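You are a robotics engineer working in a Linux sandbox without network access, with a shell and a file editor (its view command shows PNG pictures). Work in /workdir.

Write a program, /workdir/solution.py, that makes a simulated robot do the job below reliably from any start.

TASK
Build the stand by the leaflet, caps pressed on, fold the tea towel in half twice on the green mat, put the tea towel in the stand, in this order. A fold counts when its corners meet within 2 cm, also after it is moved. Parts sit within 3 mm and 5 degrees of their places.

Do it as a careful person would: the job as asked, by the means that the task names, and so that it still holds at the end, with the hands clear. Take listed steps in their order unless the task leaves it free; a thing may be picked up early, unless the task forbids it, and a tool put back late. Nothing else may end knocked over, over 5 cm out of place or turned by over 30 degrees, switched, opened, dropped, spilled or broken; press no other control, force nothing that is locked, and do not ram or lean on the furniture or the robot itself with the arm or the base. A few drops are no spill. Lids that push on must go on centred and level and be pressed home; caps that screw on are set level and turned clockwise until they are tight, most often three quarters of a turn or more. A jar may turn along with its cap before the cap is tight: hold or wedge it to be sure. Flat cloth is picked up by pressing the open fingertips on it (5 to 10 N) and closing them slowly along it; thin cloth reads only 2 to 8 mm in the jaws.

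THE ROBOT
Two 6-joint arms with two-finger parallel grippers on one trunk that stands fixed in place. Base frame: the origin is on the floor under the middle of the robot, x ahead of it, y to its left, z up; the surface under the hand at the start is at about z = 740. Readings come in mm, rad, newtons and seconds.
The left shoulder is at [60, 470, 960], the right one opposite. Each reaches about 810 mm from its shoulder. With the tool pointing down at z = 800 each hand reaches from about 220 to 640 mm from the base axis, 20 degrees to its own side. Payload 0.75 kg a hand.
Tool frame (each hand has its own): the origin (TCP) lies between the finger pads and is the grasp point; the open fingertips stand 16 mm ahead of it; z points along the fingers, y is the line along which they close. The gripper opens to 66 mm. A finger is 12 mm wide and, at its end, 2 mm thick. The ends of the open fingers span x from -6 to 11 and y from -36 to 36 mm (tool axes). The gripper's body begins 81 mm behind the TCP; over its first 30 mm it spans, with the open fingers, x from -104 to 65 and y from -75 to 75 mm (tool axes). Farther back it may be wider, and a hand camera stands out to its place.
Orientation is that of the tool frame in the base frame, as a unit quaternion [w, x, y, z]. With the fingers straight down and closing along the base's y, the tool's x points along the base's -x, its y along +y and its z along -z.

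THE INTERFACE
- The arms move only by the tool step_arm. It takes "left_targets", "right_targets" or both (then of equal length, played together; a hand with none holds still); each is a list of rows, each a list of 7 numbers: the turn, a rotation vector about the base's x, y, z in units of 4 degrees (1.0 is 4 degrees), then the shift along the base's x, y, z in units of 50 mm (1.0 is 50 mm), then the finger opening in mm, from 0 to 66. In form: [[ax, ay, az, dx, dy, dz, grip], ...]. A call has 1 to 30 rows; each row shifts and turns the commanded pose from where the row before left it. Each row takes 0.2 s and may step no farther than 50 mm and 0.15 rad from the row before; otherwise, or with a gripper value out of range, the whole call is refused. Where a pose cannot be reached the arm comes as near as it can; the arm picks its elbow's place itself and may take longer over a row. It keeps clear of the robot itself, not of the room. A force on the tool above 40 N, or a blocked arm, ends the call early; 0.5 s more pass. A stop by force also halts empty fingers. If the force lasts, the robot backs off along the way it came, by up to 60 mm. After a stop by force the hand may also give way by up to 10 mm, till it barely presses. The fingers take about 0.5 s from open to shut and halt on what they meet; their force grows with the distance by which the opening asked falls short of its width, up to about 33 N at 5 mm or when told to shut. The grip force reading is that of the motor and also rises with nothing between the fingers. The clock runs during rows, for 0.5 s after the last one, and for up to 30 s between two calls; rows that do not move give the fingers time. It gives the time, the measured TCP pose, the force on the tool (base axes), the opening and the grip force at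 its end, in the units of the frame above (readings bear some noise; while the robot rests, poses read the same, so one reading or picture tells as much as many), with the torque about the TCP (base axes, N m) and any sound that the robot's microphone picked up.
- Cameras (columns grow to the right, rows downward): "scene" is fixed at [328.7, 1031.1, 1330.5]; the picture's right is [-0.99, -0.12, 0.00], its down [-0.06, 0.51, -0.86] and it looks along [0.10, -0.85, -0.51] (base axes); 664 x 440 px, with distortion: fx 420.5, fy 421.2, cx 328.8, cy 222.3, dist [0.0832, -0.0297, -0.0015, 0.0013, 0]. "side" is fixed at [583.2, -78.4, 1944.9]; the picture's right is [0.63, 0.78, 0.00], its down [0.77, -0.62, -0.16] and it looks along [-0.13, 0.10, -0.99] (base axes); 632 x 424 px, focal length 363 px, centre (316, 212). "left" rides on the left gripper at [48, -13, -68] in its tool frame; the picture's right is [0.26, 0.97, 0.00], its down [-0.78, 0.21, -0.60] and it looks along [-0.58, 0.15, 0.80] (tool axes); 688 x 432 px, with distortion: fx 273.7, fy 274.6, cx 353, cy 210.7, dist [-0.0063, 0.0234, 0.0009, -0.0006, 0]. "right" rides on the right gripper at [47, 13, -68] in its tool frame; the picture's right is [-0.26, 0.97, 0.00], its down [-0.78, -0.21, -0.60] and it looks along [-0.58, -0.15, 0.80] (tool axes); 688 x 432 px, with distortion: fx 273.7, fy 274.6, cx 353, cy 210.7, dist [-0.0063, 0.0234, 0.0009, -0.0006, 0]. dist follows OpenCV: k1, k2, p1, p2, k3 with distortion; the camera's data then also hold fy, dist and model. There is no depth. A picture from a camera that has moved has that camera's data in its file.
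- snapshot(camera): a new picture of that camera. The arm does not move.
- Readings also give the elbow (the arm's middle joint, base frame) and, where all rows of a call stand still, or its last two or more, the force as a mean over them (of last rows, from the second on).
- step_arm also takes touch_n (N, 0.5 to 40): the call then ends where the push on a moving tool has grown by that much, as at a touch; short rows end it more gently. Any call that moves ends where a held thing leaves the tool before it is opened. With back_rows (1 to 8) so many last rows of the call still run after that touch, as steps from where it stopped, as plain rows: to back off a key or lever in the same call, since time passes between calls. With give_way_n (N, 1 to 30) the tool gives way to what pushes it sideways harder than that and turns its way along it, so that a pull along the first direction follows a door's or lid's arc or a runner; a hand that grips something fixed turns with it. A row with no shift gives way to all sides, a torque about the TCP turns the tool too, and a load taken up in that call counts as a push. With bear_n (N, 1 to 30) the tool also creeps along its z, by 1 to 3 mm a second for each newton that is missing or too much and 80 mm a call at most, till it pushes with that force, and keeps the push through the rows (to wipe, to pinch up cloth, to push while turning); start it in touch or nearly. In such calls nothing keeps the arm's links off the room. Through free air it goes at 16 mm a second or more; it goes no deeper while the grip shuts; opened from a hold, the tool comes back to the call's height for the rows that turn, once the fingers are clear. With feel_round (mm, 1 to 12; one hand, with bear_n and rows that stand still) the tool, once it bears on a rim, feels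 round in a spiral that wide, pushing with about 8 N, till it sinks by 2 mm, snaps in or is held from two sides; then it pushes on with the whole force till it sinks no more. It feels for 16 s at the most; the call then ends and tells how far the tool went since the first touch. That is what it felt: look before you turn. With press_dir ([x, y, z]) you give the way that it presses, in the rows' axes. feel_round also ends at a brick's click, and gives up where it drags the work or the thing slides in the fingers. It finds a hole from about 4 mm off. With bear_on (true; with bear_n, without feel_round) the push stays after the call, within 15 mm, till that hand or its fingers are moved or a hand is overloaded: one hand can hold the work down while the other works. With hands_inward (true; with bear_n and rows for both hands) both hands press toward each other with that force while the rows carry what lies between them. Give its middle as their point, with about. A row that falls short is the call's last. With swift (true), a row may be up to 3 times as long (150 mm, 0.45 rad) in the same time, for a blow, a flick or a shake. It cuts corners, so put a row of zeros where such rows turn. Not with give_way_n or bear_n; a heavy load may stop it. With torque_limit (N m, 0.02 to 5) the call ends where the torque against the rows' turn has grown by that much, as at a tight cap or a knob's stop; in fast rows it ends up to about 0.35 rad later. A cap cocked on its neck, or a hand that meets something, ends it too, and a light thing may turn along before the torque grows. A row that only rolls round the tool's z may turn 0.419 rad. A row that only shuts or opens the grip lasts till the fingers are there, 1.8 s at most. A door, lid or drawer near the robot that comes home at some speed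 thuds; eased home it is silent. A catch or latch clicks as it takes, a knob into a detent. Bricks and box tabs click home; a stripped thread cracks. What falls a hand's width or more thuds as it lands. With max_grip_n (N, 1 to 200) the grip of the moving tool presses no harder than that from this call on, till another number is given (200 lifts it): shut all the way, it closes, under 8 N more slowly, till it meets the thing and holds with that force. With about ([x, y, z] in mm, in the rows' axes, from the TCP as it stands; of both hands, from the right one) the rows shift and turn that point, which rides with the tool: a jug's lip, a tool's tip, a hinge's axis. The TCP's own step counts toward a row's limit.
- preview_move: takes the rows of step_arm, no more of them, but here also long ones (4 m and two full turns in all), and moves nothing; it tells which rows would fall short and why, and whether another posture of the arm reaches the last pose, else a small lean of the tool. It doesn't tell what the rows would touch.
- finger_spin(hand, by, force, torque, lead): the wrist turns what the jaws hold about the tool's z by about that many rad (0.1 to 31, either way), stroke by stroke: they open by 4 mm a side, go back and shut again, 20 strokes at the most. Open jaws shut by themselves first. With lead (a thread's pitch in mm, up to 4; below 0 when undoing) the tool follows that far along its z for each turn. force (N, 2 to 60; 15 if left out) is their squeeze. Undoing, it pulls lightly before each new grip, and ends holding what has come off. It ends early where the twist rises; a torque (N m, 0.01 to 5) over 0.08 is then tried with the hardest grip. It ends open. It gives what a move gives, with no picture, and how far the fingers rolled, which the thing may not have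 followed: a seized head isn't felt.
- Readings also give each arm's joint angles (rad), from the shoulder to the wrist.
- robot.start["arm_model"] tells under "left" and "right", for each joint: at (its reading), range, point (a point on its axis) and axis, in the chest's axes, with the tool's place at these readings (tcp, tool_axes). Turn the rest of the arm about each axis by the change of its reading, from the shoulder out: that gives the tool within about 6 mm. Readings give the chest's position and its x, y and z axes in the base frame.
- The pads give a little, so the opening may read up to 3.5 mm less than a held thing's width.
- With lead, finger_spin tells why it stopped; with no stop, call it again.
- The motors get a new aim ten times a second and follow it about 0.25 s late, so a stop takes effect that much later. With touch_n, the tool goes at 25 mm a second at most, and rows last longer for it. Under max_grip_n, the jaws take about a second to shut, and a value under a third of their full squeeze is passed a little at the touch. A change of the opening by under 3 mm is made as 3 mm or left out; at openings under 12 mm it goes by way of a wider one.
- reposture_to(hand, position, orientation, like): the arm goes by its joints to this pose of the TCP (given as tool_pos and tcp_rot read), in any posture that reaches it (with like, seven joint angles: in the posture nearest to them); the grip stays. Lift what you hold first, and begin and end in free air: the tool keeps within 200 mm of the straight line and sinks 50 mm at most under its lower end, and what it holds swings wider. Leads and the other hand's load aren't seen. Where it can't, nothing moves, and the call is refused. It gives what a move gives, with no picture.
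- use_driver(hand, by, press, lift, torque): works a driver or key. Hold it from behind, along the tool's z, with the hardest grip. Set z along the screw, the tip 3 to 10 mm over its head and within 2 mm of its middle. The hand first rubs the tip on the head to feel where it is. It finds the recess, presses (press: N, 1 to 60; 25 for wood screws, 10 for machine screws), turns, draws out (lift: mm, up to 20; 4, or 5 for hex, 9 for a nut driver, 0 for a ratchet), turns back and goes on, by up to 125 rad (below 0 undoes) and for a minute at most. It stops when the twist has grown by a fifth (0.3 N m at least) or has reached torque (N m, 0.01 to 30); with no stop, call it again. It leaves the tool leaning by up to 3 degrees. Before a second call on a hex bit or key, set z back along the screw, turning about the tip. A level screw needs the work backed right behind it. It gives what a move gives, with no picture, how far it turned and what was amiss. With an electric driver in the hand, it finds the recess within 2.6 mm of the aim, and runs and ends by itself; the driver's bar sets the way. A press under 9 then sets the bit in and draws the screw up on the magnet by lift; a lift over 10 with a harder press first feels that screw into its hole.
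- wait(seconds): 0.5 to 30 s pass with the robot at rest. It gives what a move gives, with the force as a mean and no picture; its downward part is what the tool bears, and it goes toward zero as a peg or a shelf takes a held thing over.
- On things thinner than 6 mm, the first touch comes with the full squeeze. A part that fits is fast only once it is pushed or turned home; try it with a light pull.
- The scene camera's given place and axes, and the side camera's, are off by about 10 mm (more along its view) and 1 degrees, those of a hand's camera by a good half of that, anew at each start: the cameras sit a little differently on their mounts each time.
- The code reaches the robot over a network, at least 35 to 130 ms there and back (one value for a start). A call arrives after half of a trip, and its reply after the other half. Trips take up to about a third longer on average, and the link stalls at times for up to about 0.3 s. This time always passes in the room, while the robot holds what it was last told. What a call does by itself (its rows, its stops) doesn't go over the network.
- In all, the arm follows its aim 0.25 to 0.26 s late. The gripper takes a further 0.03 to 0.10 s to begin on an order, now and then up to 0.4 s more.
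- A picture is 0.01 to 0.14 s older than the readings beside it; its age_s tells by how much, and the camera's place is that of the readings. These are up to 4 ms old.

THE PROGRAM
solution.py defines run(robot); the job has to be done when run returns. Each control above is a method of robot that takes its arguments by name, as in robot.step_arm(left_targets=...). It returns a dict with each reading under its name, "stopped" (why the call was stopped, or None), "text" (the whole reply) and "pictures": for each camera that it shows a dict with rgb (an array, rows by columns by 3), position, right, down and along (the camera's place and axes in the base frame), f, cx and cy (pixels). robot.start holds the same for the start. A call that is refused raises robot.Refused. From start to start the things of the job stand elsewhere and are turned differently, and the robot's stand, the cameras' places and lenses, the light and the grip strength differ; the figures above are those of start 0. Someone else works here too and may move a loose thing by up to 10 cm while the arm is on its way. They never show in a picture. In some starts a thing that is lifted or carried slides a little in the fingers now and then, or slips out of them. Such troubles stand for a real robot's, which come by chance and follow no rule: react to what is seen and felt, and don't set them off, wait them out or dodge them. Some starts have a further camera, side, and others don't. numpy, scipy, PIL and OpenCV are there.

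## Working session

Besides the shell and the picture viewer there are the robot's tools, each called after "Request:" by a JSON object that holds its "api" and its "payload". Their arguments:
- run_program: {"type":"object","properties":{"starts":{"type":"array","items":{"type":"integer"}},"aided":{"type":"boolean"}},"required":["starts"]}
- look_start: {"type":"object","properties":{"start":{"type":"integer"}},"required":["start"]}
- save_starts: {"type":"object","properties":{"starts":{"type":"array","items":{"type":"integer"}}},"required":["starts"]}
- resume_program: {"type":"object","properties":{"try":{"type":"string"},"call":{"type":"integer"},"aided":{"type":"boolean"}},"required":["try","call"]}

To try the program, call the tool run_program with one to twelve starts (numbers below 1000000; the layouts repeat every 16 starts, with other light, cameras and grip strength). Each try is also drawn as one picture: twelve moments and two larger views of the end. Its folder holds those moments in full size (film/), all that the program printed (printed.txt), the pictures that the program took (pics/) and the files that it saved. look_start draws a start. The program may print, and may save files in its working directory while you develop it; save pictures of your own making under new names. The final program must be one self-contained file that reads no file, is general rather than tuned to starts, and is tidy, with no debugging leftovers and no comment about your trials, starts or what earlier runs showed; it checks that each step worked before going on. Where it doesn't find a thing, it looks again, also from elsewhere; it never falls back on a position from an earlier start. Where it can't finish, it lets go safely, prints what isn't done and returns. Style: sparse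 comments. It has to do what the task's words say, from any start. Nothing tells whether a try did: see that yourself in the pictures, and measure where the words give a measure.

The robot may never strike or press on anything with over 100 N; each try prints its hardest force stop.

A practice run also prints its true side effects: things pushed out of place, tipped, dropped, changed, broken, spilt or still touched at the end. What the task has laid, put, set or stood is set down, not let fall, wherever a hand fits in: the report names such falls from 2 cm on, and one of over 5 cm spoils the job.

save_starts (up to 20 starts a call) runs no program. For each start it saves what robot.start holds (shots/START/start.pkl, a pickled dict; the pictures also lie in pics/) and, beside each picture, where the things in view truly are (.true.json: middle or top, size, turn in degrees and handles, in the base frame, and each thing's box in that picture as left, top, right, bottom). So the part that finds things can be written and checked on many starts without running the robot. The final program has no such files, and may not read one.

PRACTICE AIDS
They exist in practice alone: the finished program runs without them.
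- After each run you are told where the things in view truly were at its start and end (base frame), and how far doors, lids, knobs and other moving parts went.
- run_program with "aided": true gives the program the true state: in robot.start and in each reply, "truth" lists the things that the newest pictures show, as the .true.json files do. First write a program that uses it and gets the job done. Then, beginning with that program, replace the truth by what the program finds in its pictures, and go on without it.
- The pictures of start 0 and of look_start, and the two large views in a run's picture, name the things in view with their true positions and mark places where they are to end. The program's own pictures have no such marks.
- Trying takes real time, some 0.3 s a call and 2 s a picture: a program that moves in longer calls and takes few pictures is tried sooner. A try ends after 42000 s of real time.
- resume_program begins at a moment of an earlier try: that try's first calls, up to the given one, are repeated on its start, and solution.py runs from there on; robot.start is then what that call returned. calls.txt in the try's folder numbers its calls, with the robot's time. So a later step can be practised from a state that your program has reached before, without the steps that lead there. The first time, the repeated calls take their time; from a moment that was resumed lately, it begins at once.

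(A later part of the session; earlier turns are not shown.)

```bash
cd /workdir && for s in 12 5 11 6; do echo == $s; grep -v "shot\|settle\|cal \|PEEK.* towel\|PEEK.* hang\|PEEK.*laid\|CORNER\|FOLD" runs/036_start$s/log.txt | sed 's/ 741\.  *//g; s/  */ /g' | cut -c1-200; done; cd dev; cat > t25.py <<'EOF'
from lib import *
tags=sys.argv[1].split(','); ims=[];lab=[]
for r in sys.argv[2:]:
    for t in tags:
        S=[s for s in shots(r) if s.tag==t]
        E=[e for e in records(r,'peek') if e[1]==t]
        if S:
            s=S[-1]; c=s.on_plane([[353,90]],741)[0]; ch=Chart(c[:2]-[110,150],c[:2]+[110,150],0.8)
            ims.append(np.ascontiguousarray(lookup(s.rgb,ch.pixels(s,743)).transpose(1,0,2)[::-1,::-1]))
        elif E:
            im=E[-1][3]; g=im.astype(int); m=(g[...,1]>1.3*g[...,0])&(g[...,1]>1.15*g[...,2])&(g[...,1]>40); y,x=np.median(np.argwhere(m),0).astype(int)
            ims.append(cv2.resize(im[max(y-80,0):y+58,max(x-110,0):x+78],None,fx=2,fy=2,interpolation=cv2.INTER_CUBIC))
        else: ims.append(np.zeros((10,10,3),np.uint8))
        lab.append(r[4:]+' '+t)
grid(ims,cols=len(tags) if len(tags)>1 else 4,labels=lab)
EOF
python3 t25.py up,swept,fold2,folded 036_start12 036_start5 036_start11 036_start6
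```

```text
== 12
TOWEL [477. -45. 741.] -20.0 0.87 home [390. -76. 741.]
TOWEL [402. -81. 741.] -2.0 0.83 home [390. -76. 741.]
PINCH left 22.5 2.7 [-4.8 7.2 9.5] [9.26 4.85 7.95] hem 18.16
PINCH right 0.0 2.5 [-4.9 -5.3 8.3] [ 4.05 -9.5 4.8 ] hem 12.88
span 300.72 2.7 2.7
EDGE [446.74 -55.26] 0.0 0.32
EDGE [445.48 -50.52] 1.0 0.41
PEEK 121 edge [[454, 158, 741], [455, -244, 741], [454, -210, 743], [443, 125, 743]] gaps [-11. -33.] [-1. 34.]
released [ -3.02 -11.5 4.21] [-3.67 10.91 2.49]
STRIP [390. -51. 741.] -2.0 0.69 [136.95 134.05] [400.8 403.77]
PEEK 131 strip [[461, 157, 741], [457, -244, 741], [463, -236, 743], [448, 157, 742]] gaps [-13. 0.] [6. 8.]
END left [390.76 146.66] 94.0 0.69
SCOOP left 0.0 6.1 [-4.5 7.4 13.2] [5.91 1.76 7.78]
PEEK 144 up [[463, 55, 873], [472, -105, 741], [483, -94, 743], [449, 46, 880]] gaps [-14. -9.] [11. 11.]
END right [ 411.68 -109.42 ] -88.0 0.85
PEEK 152 swept [[488, -112, 752], [477, -118, 741], [487, -108, 743], [472, -119, 759]] gaps [-16. -7.] [10. 10.] second [11. 6.] [-15. -11.]
PEEK 155 fold2 [[488, -112, 752], [477, -118, 741], [487, -108, 743], [472, -120, 758]] gaps [-16. -8.] [10. 10.] second [11. 6.] [-15. -12.]
END right [ 419.46 -125.64 ] -84.0 0.7
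== 5
TOWEL [444. -72. 741.] -18.0 0.88 home [390. -90. 741.]
TOWEL [405. -90. 741.] 0.0 0.67 home [390. -90. 741.]
PINCH left 20.0 2.4 [-5.5 7.3 8.3] [5.1 3.69 7.21] hem 21.1
PINCH right 0.0 2.9 [-4.8 -6.3 10.6] [ 8.84 -6.97 6.82] hem 8.99
span 300.28 2.4 2.9
EDGE [452.74 -77.26] 5.0 0.36
EDGE [451.48 -76.52] 8.0 0.49
PEEK 121 edge [[434, 132, 741], [468, -266, 741], [484, -243, 741], [427, 88, 743]] gaps [ -7. -44.] [16. 23.]
released [ -4. -10.18 4.72] [-0.48 17.22 3.97]
STRIP [399. -81. 741.] 8.0 0.7 [117.62 142.84] [405.67 399.61]
PEEK 131 strip [[437, 126, 741], [473, -272, 741], [494, -273, 741], [432, 117, 743]] gaps [-5. -9.] [21. -1.]
END left [361.95 116.84] 102.0 0.69
SCOOP left 0.0 3.1 [-2.6 7. 10.1] [2.57 0.85 8.18]
PEEK 144 up [[436, 91, 872], [447, -85, 741], [467, -85, 741], [444, 41, 884]] gaps [ 8. -50.] [20. 0.]
END right [394.58 -90.88] -82.0 0.89
PEEK 152 swept [[454, -54, 767], [447, -87, 741], [467, -87, 741], [455, -93, 776]] gaps [ 1. -39.] [20. 0.] second [ 7. 33.] [-12. -6.]
PEEK 155 fold2 [[462, -117, 747], [447, -87, 741], [467, -88, 741], [454, -118, 742]] gaps [-8. -1.] [20. -1.] second [ 15. -30.] [-13. -30.]
END right [ 393.36 -116.09 ] -88.0 0.61
== 11
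TOWEL [453. 0. 741.] 10.0 0.75 home [385. 34.51]
TOWEL [390. 33. 741.] 2.0 0.82 home [385. 34.51]
PINCH left 0.0 2.8 [-4.5 5.5 9. ] [6.87 5.03 5.89] hem 10.21
PINCH right 10.0 2.8 [-4.3 -6. 6.5] [ 6.53 -6.29 5.66] hem 15.68
span 299.82 2.8 2.8
EDGE [408.74 47.25] 3.0 0.49
EDGE [407.48 47.99] 3.0 0.53
PEEK 124 edge [[385, 244, 741], [414, -150, 741], [423, -114, 742], [400, 189, 742]] gaps [ 15. -55.] [ 9. 36.]
released [ 1.07 -11.17 3.88] [-3.19 9.89 3.68]
STRIP [354. 33. 741.] 2.0 0.7 [118.77 134.92] [401.2 380.09]
PEEK 134 strip [[394, 234, 741], [416, -165, 741], [431, -152, 741], [404, 181, 742]] gaps [ 10. -53.] [15. 13.]
END left [337.8 218.66] 102.0 0.64
SCOOP left 0.0 3.4 [-3.7 7.2 19.2] [ 7.27 -0.52 7.43]
PEEK 147 up [[404, 48, 864], [414, -130, 741], [429, -117, 741], [410, 4, 842]] gaps [ 6. -44.] [15. 13.]
END right [ 356.23 -129.18 ] -90.0 0.86
PEEK 155 swept [[408, -90, 761], [419, -147, 741], [435, -135, 742], [419, -104, 746]] gaps [ 11. -14.] [16. 12.] second [-11. 57.] [-16. 31.]
PEEK 158 fold2 [[412, -116, 783], [419, -147, 741], [435, -135, 742], [419, -104, 746]] gaps [ 7. 12.] [16. 12.] second [-7. 31.] [-16. 31.]
END right [ 363.01 -149.4 ] -84.0 0.73
== 6
TOWEL [360. 21. 741.] -10.0 0.64 home [385. 43.85]
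TOWEL [363. 33. 741.] -8.0 0.6 home [385. 43.85]
TOWEL [363. 33. 741.] -8.0 0.55 home [385. 43.85]
TOWEL [360. 33. 741.] -8.0 0.52 home [385. 43.85]
PINCH left 0.0 2.6 [-4.3 6.5 7.5] [3.74 4.86 6.01] hem 14.19
PINCH right 0.0 2.6 [-5.7 -5.9 9. ] [ 5.99 -4.14 6.17] hem 11.27
span 301.37 2.2 2.6
EDGE [414.74 64.59] 0.0 0.46
EDGE [415.48 63.33] -1.0 0.45
PEEK 169 edge [[432, 241, 773], [412, -133, 741], [416, -97, 743], [417, 227, 742]] gaps [-15. -14.] [ 4. 36.]
released [ -3.9 -13. 3.12] [-2.08 9.89 3.22]
STRIP [360. 63. 741.] -2.0 0.8 [129.97 135.93] [401.2 403.53]
PEEK 179 strip [[437, 264, 741], [413, -134, 741], [420, -129, 742], [424, 260, 743]] gaps [-13. -4.] [7. 5.]
END left [373.76 261.66] 90.0 0.68
 STOP stopped in row 2 (left hand): the force on the tool passed its limit at 40 N (the readings are from after the stop); the commanded pose is now the measured one []
SCOOP left 0.0 3.7 [-2.4 4.9 6. ] [6.23 0.56 7.14]
PEEK 195 up [[406, 57, 880], [415, -116, 741], [423, -110, 742], [400, 27, 868]] gaps [ -6. -30.] [8. 6.]
END right [ 355.35 -115.38 ] -90.0 0.9
PEEK 203 swept [[399, -126, 769], [415, -116, 741], [422, -111, 742], [389, -98, 760]] gaps [-10. 28.] [7. 5.] second [-16. -10.] [-33. 13.]
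PEEK 206 fold2 [[406, -119, 772], [415, -116, 741], [422, -111, 742], [389, -99, 760]] gaps [-17. 20.] [7. 5.] second [-9. -3.] [-33. 12.]
END right [ 356.14 -117.6 ] -90.0 0.65
```

View /workdir/view/a.png

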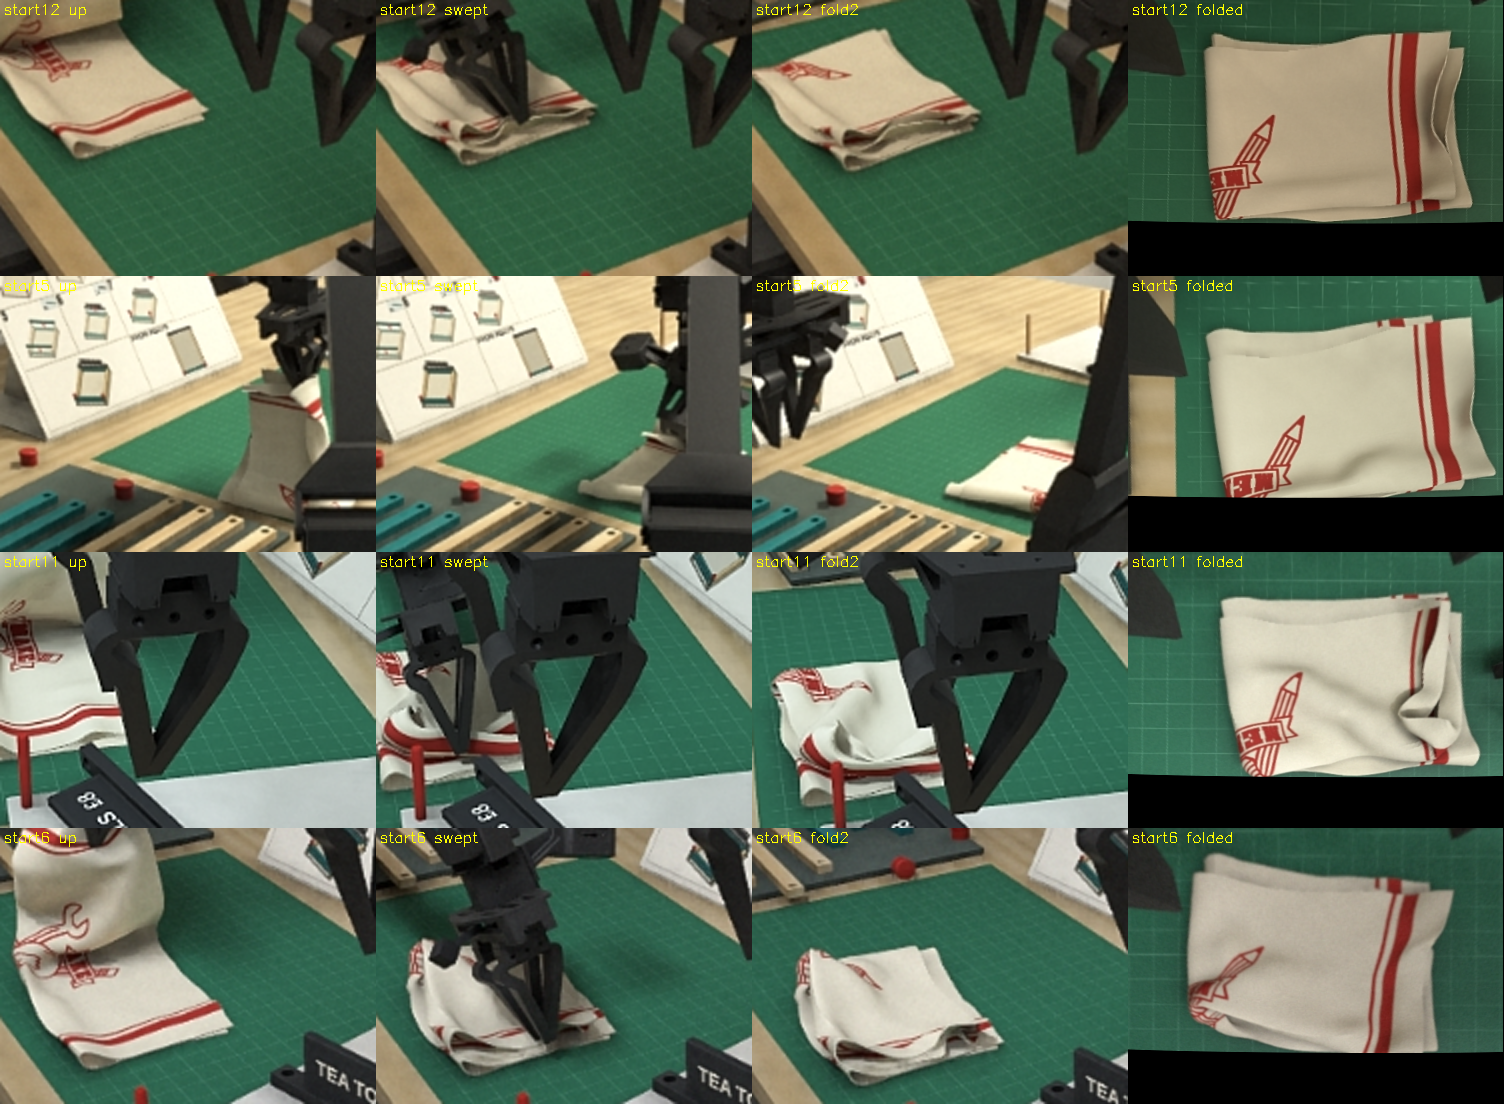

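```bash
cd /workdir
cat > dev/e27.py <<'EOF'
class Study(Folder):
    def towel_home(self):
        y = max(self.mat[1, 3], apply(self.stand, STAND_BOX[0])[:, 1].max() + 225, -90)
        return frame([385, y, CLOTH], rz(-y * rad(0.08)))

    def square_towel(self):
        for attempt in range(3):
            towel, share = self.look_over_mat((310, 460, 600), 'towel').whole(TOWEL)
            home = self.towel_home(); home[0, 3] = min(home[0, 3], towel[0, 3])
            say('TOWEL', towel[:3, 3], float(deg(bearing(towel[:, 0]))), float(share), 'home', home[:3, 3])
            spots = {arm: np.array([-65.0, arm.side * 140, 0]) for arm in self.arms}
            pulls = {arm: (apply(towel, spot), apply(home, spot)) for arm, spot in spots.items()}
            if attempt == 2 or max(norm(b - a) for a, b in pulls.values()) < 25:
                return towel
            self.drag({arm: (a, b + 10 * unit(b - a)) for arm, (a, b) in pulls.items()}, 0, 5)

    def pinch_corner(self, arm, corner, P):
        shot = self.look(arm, apply(corner, [-25, -arm.side * 25, 0]), 0, 210, 13, 12, 'corner')
        corner, share = self.cloth([shot]).corner(corner, arm.side, 50, 40)
        c = peek(self, 'c')
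        k = 3 if arm.side > 0 else 2
        say('CORNER', arm.name, corner[:2, 3] - c[k, :2], float(share))
        if P['n']:
            corner[:2, 3] = c[k, :2] + self.off
        else:
            self.off = corner[:2, 3] - c[k, :2]
        heading, inward = bearing(corner[:, 0]), -arm.side * corner[:3, 1]
        end = apply(corner, [-P['ahead'], 0, 0]) + (P['aside'] + PINCH) * inward
        pitch = least_pitch(arm, end - 8 * corner[:3, 0], heading)
        end -= 18 * pitch * corner[:3, 0]
        start = end - (PINCH / 2 - 1) * inward
        self.travel(arm, tip_pose(start + 70 * UP, heading, pitch), tip_pose(start + 9 * UP, heading, pitch), opening=PINCH)
        self.settle(arm, within=2)
        self.move(arm, tip_pose(start - 6 * UP, heading, pitch), speed=30)
        self.move_together({arm: [tip_pose(end + 5 * inward - 6 * UP, heading, pitch)]}, speed=12, pressing=True, grips={arm: 0})
        self.jaws(arm, 0, 2)
        lag = (arm.pose - arm.goal)[:3, 3]
        self.move(arm, tip_pose(end + 14 * UP, heading, pitch), speed=60)
        self.shoot(arm, 'pinched')
        c = peek(self, 'c')
        say('PINCH', arm.name, float(deg(pitch)), arm.opening, lag, 'corner in hand', apply(inverse(arm.pose), c[k] + np.r_[self.off, 0]))
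        if arm.opening < 1:
            raise Trouble(f'the {arm.name} hand missed the towel')
        return pitch

    def fold(self, corners, P):
        pitches = {arm: self.pinch_corner(arm, corners[arm], P) for arm in self.arms}
        span, length = 400 - 2 * (P['aside'] + PINCH), 2 * TOWEL[0] - P['ahead']
        edge = frame([self.mat[0, 3] - 12, self.towel_home()[1, 3], CLOTH])
        off = np.r_[self.off, 0]

        def both(*stops, narrow=0):
            return {arm: [over(arm, apply(edge, [x - P['ahead'], arm.side * (span / 2 - narrow), height]), bearing(edge[:, 0]),
                               min(pitch + rad(lean), rad(38))) for x, height, lean in stops] for arm, pitch in pitches.items()}
        def in_hands(c):
            return [apply(inverse(arm.pose), c[k] + off) for arm, k in zip(self.arms, (3, 2))]

        lift = both((100, length, 35))
        self.move_together({arm: [shifted(arm.goal, [-40, 0, 120])] + lift[arm] for arm in self.arms}, speed=120)
        span += P['taut']
        self.move_together(both((100, length, 35)))
        c = peek(self, 'hang')
        say('span', span, apply(self.left.pose, TIP * UP)[1] - apply(self.right.pose, TIP * UP)[1], *in_hands(c))
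        self.move_together(both((75, length - 70, 30), (-20, 145, 15), (-104, 140, 5)), speed=80)
        self.move_together(both((-65, 70, 3)), speed=80)
        for tag, stop, narrow in (('edgeA', (-40, 28, 0), 0), ('edgeB', (-25, 25, 0), 35)):
            self.move_together(both(stop, narrow=narrow), speed=80)
            for arm in self.arms: self.shoot(arm, tag)
            c = peek(self, tag)
            keep('off', self.off)
        u = np.cross(unit(at_height(c[0] - c[1], 0)), UP)
        edge = frame(at_height((c[0] + c[1]) / 2 + off, CLOTH), rz(bearing(u)))
        self.move_together(both((-15, 22, 0), (1, 10, 0)), speed=60)
        for arm in self.arms: self.shoot(arm, 'edgeC')
        c = peek(self, 'edge')
        say('before', *in_hands(c))
        self.move_together(both((4, -P['depth'], 0)), speed=30)
        span += 2 * P['out']
        self.move_together(both((4, -P['depth'], 0)), speed=20, pressing=True, grips=dict.fromkeys(self.arms, P['open']))
        self.move_together({arm: [raised(arm.pose, 15), leaned(arm, raised(arm.goal, 130))] for arm in self.arms}, speed=80)
        c = peek(self, 'strip')
        say('RESULT', P, 'gaps', c[3] - c[0], c[2] - c[1], 'edge', edge[:2, 3], float(deg(bearing(u))))
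        return {arm: frame(at_height(c[k] + off, CLOTH), edge[:3, :3]) for arm, k in zip(self.arms, (3, 2))}


def run(robot):
    try:
        job = Study(robot)
        job.prepare()
        job.survey_stand()
        job.rest(job.right)
        towel = job.square_towel()
        corners = {arm: towel @ frame([TOWEL[0], arm.side * TOWEL[1], 0]) for arm in job.arms}
        base = dict(ahead=20, aside=18, taut=10, depth=2, out=32, open=52)
        for n, change in enumerate([{}, {}, dict(aside=25), dict(depth=0), dict(taut=0), dict(depth=-5, open=60), dict(ahead=28), dict(out=24)]):
            corners = job.fold(corners, dict(base, **change, n=n))
            job.look_over_mat((job.mat[0, 3] - 95,), 'strip')
    except Exception:
        say(traceback.format_exc())
EOF
python3 dev/build.py dev/devtools.py dev/e27.py
```

```text
(no output)
```

Request:
{"api": "run_program", "payload": {"starts": [5,10], "aided": true}}

```text
start 5: the program ran to its end; ended at 429 s after 312 calls; force stops 0; side effects: tea towel is still touched; picture: runs/037_start5/film.png
truly, at the start (base frame, mm): stand middle [500.0, -488.0, 779.0], turned -97.0 degrees; long slat middle [338.0, 315.0, 754.0], turned -89.0 degrees; long slat middle [380.0, 316.0, 754.0], turned -89.0 degrees; long slat middle [423.0, 316.0, 754.0], turned -89.0 degrees; long slat middle [466.0, 317.0, 754.0], turned -89.0 degrees; short slat middle [508.0, 357.0, 754.0], turned -89.0 degrees; short slat middle [551.0, 358.0, 754.0], turned -89.0 degrees; short slat middle [594.0, 358.0, 754.0], turned -89.0 degrees; short slat middle [723.0, 323.0, 751.0], turned 159.0 degrees; price board middle [500.0, -488.0, 778.0], turned -97.0 degrees; dowel cap middle [534.0, 192.0,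 758.0], turned -89.0 degrees; dowel cap middle [708.0, 175.0, 749.0], turned 138.0 degrees; tea towel middle [446.0, -78.0, 741.0], its own corners [[371.0, 160.0, 753.0], [257.0, -220.0, 727.0], [515.0, -311.0, 741.0], [633.0, 72.0, 741.0]], 100% lying open; green mat top [485.0, -120.0, 740.0], turned -90.0 degrees; stand top [500.0, -488.0, 752.0], turned -97.0 degrees; slat board middle [488.0, 317.0, 744.0], turned -89.0 degrees
truly, at the end (base frame, mm): stand middle [500.0, -488.0, 779.0], turned -97.0 degrees; long slat middle [338.0, 315.0, 754.0], turned -89.0 degrees; long slat middle [380.0, 316.0, 754.0], turned -89.0 degrees; long slat middle [423.0, 316.0, 754.0], turned -89.0 degrees; long slat middle [466.0, 317.0, 754.0], turned -89.0 degrees; short slat middle [508.0, 357.0, 754.0], turned -89.0 degrees; short slat middle [551.0, 358.0, 754.0], turned -89.0 degrees; short slat middle [594.0, 358.0, 754.0], turned -89.0 degrees; short slat middle [723.0, 323.0, 751.0], turned 159.0 degrees; price board middle [500.0, -488.0, 778.0], turned -97.0 degrees; dowel cap middle [534.0, 192.0, 758.0], turned -89.0 degrees; dowel cap middle [708.0, 175.0, 749.0], turned 138.0 degrees; tea towel middle [384.0, -47.0, 757.0], its own corners [[411.0, -86.0, 741.0], [334.0, -62.0, 741.0], [444.0, -196.0, 741.0], [379.0, 42.0, 745.0]], 23% lying open; green mat top [485.0, -120.0, 740.0], turned -90.0 degrees; stand top [500.0, -488.0, 752.0], turned -97.0 degrees; slat board middle [488.0, 317.0, 744.0], turned -89.0 degrees

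start 10: the program ran to its end; ended at 514 s after 382 calls; force stops 0; side effects: tea towel is still touched; picture: runs/037_start10/film.png
truly, at the start (base frame, mm): stand middle [441.0, -409.0, 779.0], turned -89.0 degrees; long slat middle [285.0, 395.0, 754.0], turned -90.0 degrees; long slat middle [328.0, 395.0, 754.0], turned -90.0 degrees; long slat middle [371.0, 395.0, 754.0], turned -90.0 degrees; long slat middle [413.0, 395.0, 754.0], turned -90.0 degrees; short slat middle [456.0, 435.0, 754.0], turned -90.0 degrees; short slat middle [499.0, 435.0, 754.0], turned -90.0 degrees; short slat middle [630.0, 238.0, 753.0], turned -7.0 degrees; short slat middle [728.0, 476.0, 745.0], turned -80.0 degrees; price board middle [441.0, -409.0, 778.0], turned -89.0 degrees; dowel cap middle [480.0, 270.0, 758.0], turned -90.0 degrees; dowel cap middle [655.0, 333.0, 749.0], turned 128.0 degrees; tea towel middle [415.0, -22.0, 741.0], its own corners [[251.0, 170.0, 741.0], [294.0, -228.0, 741.0], [570.0, -210.0, 741.0], [528.0, 189.0, 741.0]], 100% lying open; green mat top [435.0, -20.0, 740.0], turned -90.0 degrees; stand top [441.0, -409.0, 752.0], turned -89.0 degrees; slat board middle [435.0, 395.0, 744.0], turned -90.0 degrees
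truly, at the end (base frame, mm): stand middle [441.0, -409.0, 779.0], turned -89.0 degrees; long slat middle [285.0, 395.0, 754.0], turned -90.0 degrees; long slat middle [328.0, 395.0, 754.0], turned -90.0 degrees; long slat middle [371.0, 395.0, 754.0], turned -90.0 degrees; long slat middle [413.0, 395.0, 754.0], turned -90.0 degrees; short slat middle [456.0, 435.0, 754.0], turned -90.0 degrees; short slat middle [499.0, 435.0, 754.0], turned -90.0 degrees; short slat middle [630.0, 238.0, 753.0], turned -7.0 degrees; short slat middle [728.0, 476.0, 745.0], turned -80.0 degrees; price board middle [441.0, -409.0, 778.0], turned -89.0 degrees; dowel cap middle [480.0, 270.0, 758.0], turned -90.0 degrees; dowel cap middle [655.0, 333.0, 749.0], turned 128.0 degrees; tea towel middle [448.0, -20.0, 938.0], its own corners [[417.0, 23.0, 754.0], [520.0, -76.0, 985.0], [506.0, -86.0, 996.0], [445.0, -18.0, 835.0]], 15% lying open; green mat top [435.0, -20.0, 740.0], turned -90.0 degrees; stand top [441.0, -409.0, 752.0], turned -89.0 degrees; stand leaflet middle [725.0, -42.0, 873.0], turned -87.0 degrees
```

```bash
cd /workdir && for s in 5 10; do echo == $s; grep "TOWEL\|PINCH\|span\|before\|RESULT\|Trouble\|STOP\|rror" runs/037_start$s/log.txt | sed "s/ 741\.  *//g; s/  */ /g; s/'//g; s/\(\.[0-9]\)[0-9]/\1/g; s/corner in hand//" | cut -c1-200; done
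```

```text
== 5
TOWEL [444. -72. 741.] -18.0 0.8 home [385. -90. 741.]
TOWEL [408. -96. 741.] 0.0 0.5 home [385. -90. 741.]
TOWEL [345. -93. 741.] 12.0 0.5 home [345. -90. 741.]
PINCH left 0.0 2.4 [2.1 2.4 7.2]  [-20.4 28.5 30.2]
PINCH right 0.0 2.4 [ 9.1 -6.4 6.7]  [-24.3 -14.3 23.4]
span 278.0 270.0 [-20.1 -2.5 51.4] [-25.1 -16.5 21.4]
before [-6.1 2.3 23.6] [-16.1 10.8 23. ]
RESULT {ahead: 20, aside: 18, taut: 10, depth: 2, out: 32, open: 52, n: 0} gaps [-27. -36. 1.] [-2. 31. 3.] edge [447.0 -80.5] -2.4
PINCH left 2.5 5.3 [4.5 4.0 9.2 ]  [-9.9 39.1 28.5]
PINCH right 0.0 2.4 [10.2 -5.6 7.4 ]  [-30.8 -28.7 18.5]
span 278.0 207.5 [-17.2 -1.2 69.4] [-20.5 -3.2 59.4]
before [-8.7 -0.1 27.0] [-23.8 -32.3 12.4]
RESULT {ahead: 20, aside: 18, taut: 10, depth: 2, out: 32, open: 52, n: 1} gaps [-17. 66. 4.] [ -13. -121. 3.] edge [435.5 -83.0] -4.1
PINCH left 2.5 2.2 [ 9.9 4.9 11.2]  [-14.2 55.4 27.8]
PINCH right 0.0 2.6 [ 8.7 -4.1 6.7]  [-23.2 -29.2 27.3]
span 264.0 211.7 [ -3.0 20.9 113.2 ] [-22.4 -18.6 45.1]
before [ 11.6 -43.9 25.9] [-21.5 -32.3 18.9]
RESULT {ahead: 20, aside: 25, taut: 10, depth: 2, out: 32, open: 52, n: 2} gaps [ -55. -102. 9.] [ -1. -23. 2.] edge [432.0 -61.0] 2.6
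PINCH left 20.0 3.8 [ 7.2 1.6 10.1]  [-17.2 34.6 33.6]
PINCH right 0.0 2.4 [ 9.2 -2.6 7.6 ]  [ 10.1 -24.0 12.1]
span 278.0 166.2 [ 71.3 8.6 175.5] [-21.1 -33.8 38.5]
 raise Trouble(fthe {arm.name} arm cannot reach {pose[:3, 3].round()})
<run_path>.Trouble: the left arm cannot reach [483. -45. 782.]
== 10
TOWEL [420. -21. 741.] 4.0 0.9 home [385. -20. 741.]
TOWEL [381. -18. 741.] 2.0 0.7 home [381. -20. 741.]
PINCH left 0.0 2.6 [3.6 3.9 6.3]  [-21.4 24.2 30.6]
PINCH right 0.0 2.7 [ 8.0 -8.1 6.3]  [-18.4 -13.0 29.5 ]
span 278.0 281.0 [-18.4 -3.7 46.4] [-19.2 -7.6 32.7]
before [ 7.1 18.8 24.6] [-15.5 -16.3 23.4]
RESULT {ahead: 20, aside: 18, taut: 10, depth: 2, out: 32, open: 52, n: 0} gaps [-26. -12. 2.] [-2. -2. 1.] edge [420.8 -5.4] -1.4
PINCH left 0.0 2.3 [6.1 4. 7.1]  [-26.1 29.0 26.2 ]
PINCH right 0.0 3.8 [ 7.8 -3.6 7.5]  [-35.9 -12.3 13.5]
span 278.0 268.4 [-17.8 24.3 38.2] [-36.1 -11.4 15.4]
before [-23.0 30.4 17.6] [-33.3 -16.3 12.9]
RESULT {ahead: 20, aside: 18, taut: 10, depth: 2, out: 32, open: 52, n: 1} gaps [-6. 66. 12.] [-1. -8. 1.] edge [397.8 -7.4] 5.5
PINCH left 0.0 2.3 [2.8 2.5 7.0]  [-14.0 27.4 26.9]
PINCH right 0.0 2.8 [11.1 -5.8 7.6]  [-26.8 -15.3 14.3]
span 264.0 254.3 [-8.6 15.1 45.1] [-27.5 -10.1 29. ]
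before [ 0.1 32.3 25.2] [-11.1 4.7 25.1]
RESULT {ahead: 20, aside: 25, taut: 10, depth: 2, out: 32, open: 52, n: 2} gaps [-18. -6. 3.] [ 7. 36. -6.] edge [394.8 -23.4] -3.4
PINCH left 0.0 2.3 [7.0 3.3 7.2]  [-14.5 31.3 26.6]
PINCH right 0.0 2.9 [ 9.5 -3.1 7.9]  [-32.0 -18.7 27.5]
span 278.0 239.9 [-4.7 23.5 28.1] [-19.8 19.3 53.5]
before [-22.8 -2.7 30.3] [-16.5 -30.6 25.7]
RESULT {ahead: 20, aside: 18, taut: 10, depth: 0, out: 32, open: 52, n: 3} gaps [ 27. -88. 0.] [-18. -15. -8.] edge [373.8 9.0] 11.6
PINCH left 0.0 2.4 [ 3.4 -0.4 7.2]  [-30.7 27.4 29.6]
PINCH right 0.0 2.7 [11.6 -4.2 7.3]  [-25.9 -27.5 27.1]
span 268.0 207.6 [ -3.9 -12.9 105.8] [-25.4 11.5 32.0]
before [ 54.6 -61.3 33.1] [-18.7 2.3 19.0]
RESULT {ahead: 20, aside: 18, taut: 0, depth: 2, out: 32, open: 52, n: 4} gaps [ -86. -153. 1.] [-5. 34. -7.] edge [401.3 -7.9] -4.7
PINCH left 0.0 2.1 [6.8 0.6 7.2]  [-23.5 37.7 29.7]
PINCH right 0.0 3.6 [ 6.1 -6.9 7.4]  [-30.8 -12.1 15.6]
 STOP stopped in row 1 (left hand): the arm was blocked; the commanded pose is now the measured one []
 raise Trouble(fa move was stopped: {stopped})
<run_path>.Trouble: a move was stopped: stopped in row 1 (left hand): the arm was blocked; the commanded pose is now the measured one
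```

```bash
cd /workdir/dev && cat > t26.py <<'EOF'
from lib import *
ims=[];lab=[]
def add(r,tag,hand,k=0,box=(150,0,600,230)):
    s=[s for s in shots(r,tag) if s.arm.name==hand][k]; ims.append(s.rgb[box[1]:box[3],box[0]:box[2]]); lab.append(f'{r[:3]}/{r[9:]} {tag} {hand}')
add('036_start11','overcorner','left'); add('036_start11','edge','left',1); add('036_start11','strip','left')
for r in ('037_start10','037_start5'):
    for h in ('left','right'):
        add(r,'pinched',h); add(r,'edgeB',h); add(r,'edgeC',h)
grid(ims,cols=3,labels=lab)
EOF
python3 t26.py
```

```text
(no output)
```

View /workdir/view/a.png

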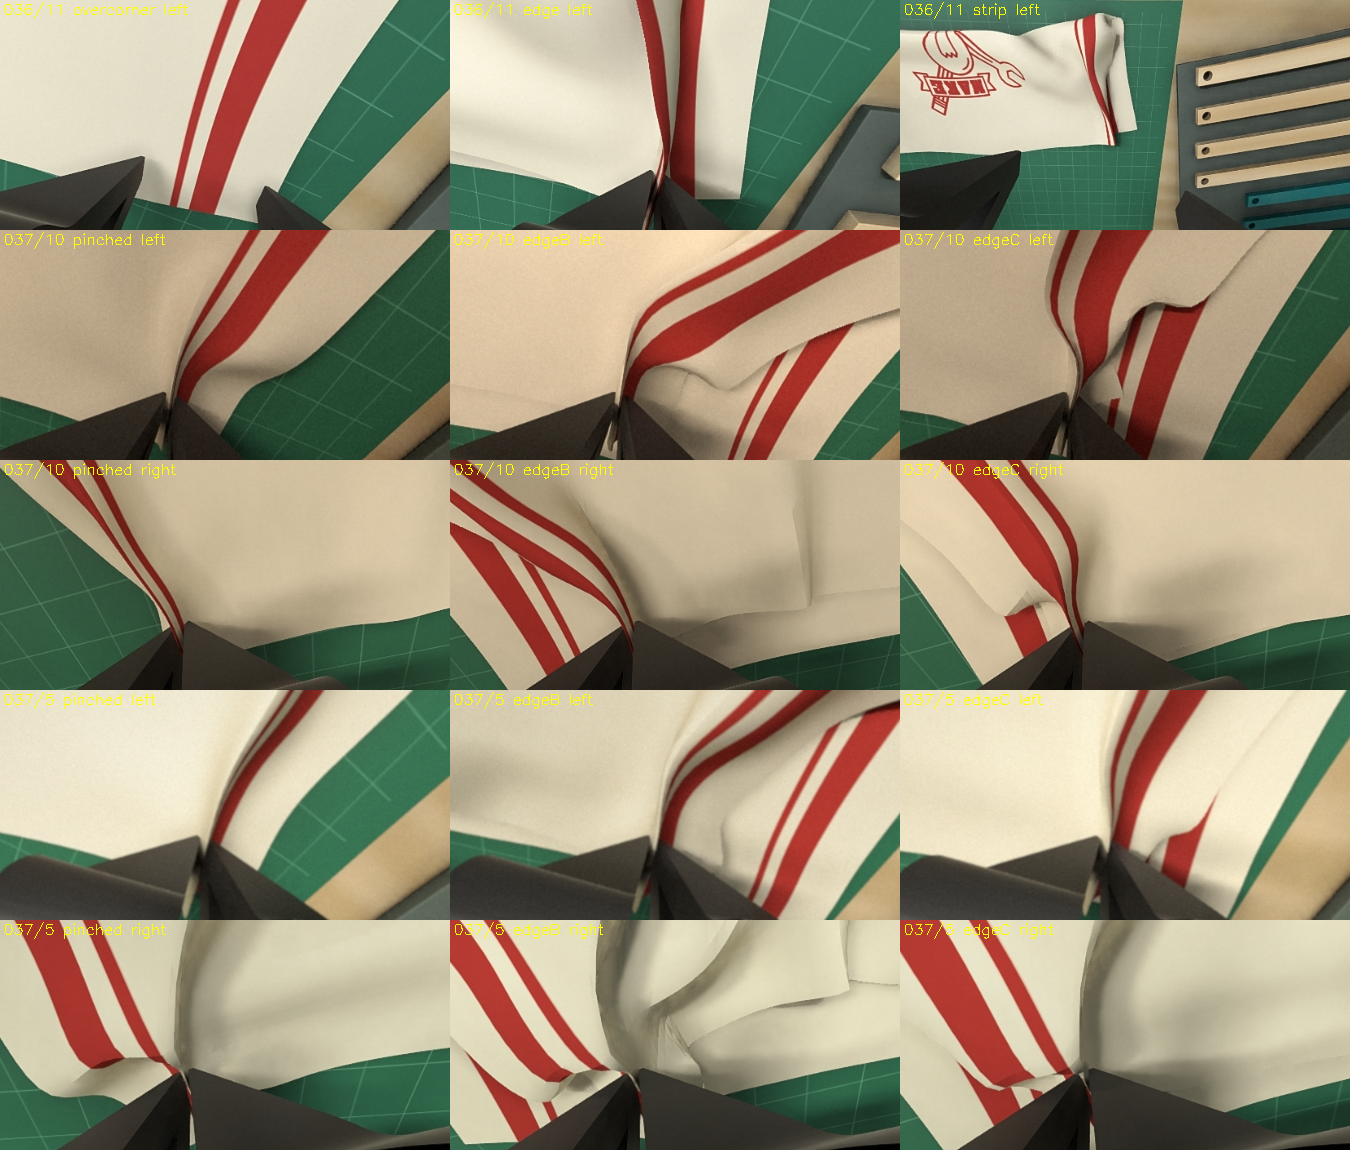

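```bash
cd /workdir && wc -l src/*.py dev/*.py | tail -70
```

```text
   300 src/e_find.py
   121 src/f_hand.py
   358 src/g_build.py
   181 src/h_towel.py
  1705 dev/_all.py
    37 dev/an1.py
    15 dev/an2.py
    58 dev/an3.py
    13 dev/an4.py
    25 dev/an5.py
    66 dev/ba.py
    35 dev/base0.py
    10 dev/build.py
    88 dev/cloth0.py
    61 dev/devtools.py
    56 dev/e10.py
    45 dev/e11.py
    79 dev/e12.py
    52 dev/e13.py
    43 dev/e14.py
    39 dev/e15.py
    26 dev/e16.py
    85 dev/e17.py
   118 dev/e18.py
    21 dev/e19.py
    14 dev/e2.py
    30 dev/e20.py
    29 dev/e21.py
    24 dev/e22.py
    93 dev/e23.py
    16 dev/e24.py
    14 dev/e25.py
    15 dev/e26.py
    99 dev/e27.py
    25 dev/e3.py
    16 dev/e4.py
    25 dev/e5.py
    54 dev/e6.py
    57 dev/e7.py
    41 dev/e8.py
    19 dev/e9.py
    33 dev/kin.py
    78 dev/lib.py
    11 dev/mont.py
    16 dev/summ.py
     9 dev/t1.py
     9 dev/t10.py
    20 dev/t11.py
    13 dev/t12.py
    12 dev/t13.py
    10 dev/t14.py
    11 dev/t15.py
    12 dev/t16.py
    17 dev/t2.py
    12 dev/t20.py
     4 dev/t21.py
    15 dev/t22.py
     5 dev/t23.py
     5 dev/t24.py
    15 dev/t25.py
     9 dev/t26.py
    45 dev/t3.py
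    10 dev/t4.py
    26 dev/t5.py
    19 dev/t6.py
    13 dev/t7.py
     7 dev/t8.py
     9 dev/t9.py
    13 dev/tri.py
  5411 total
```

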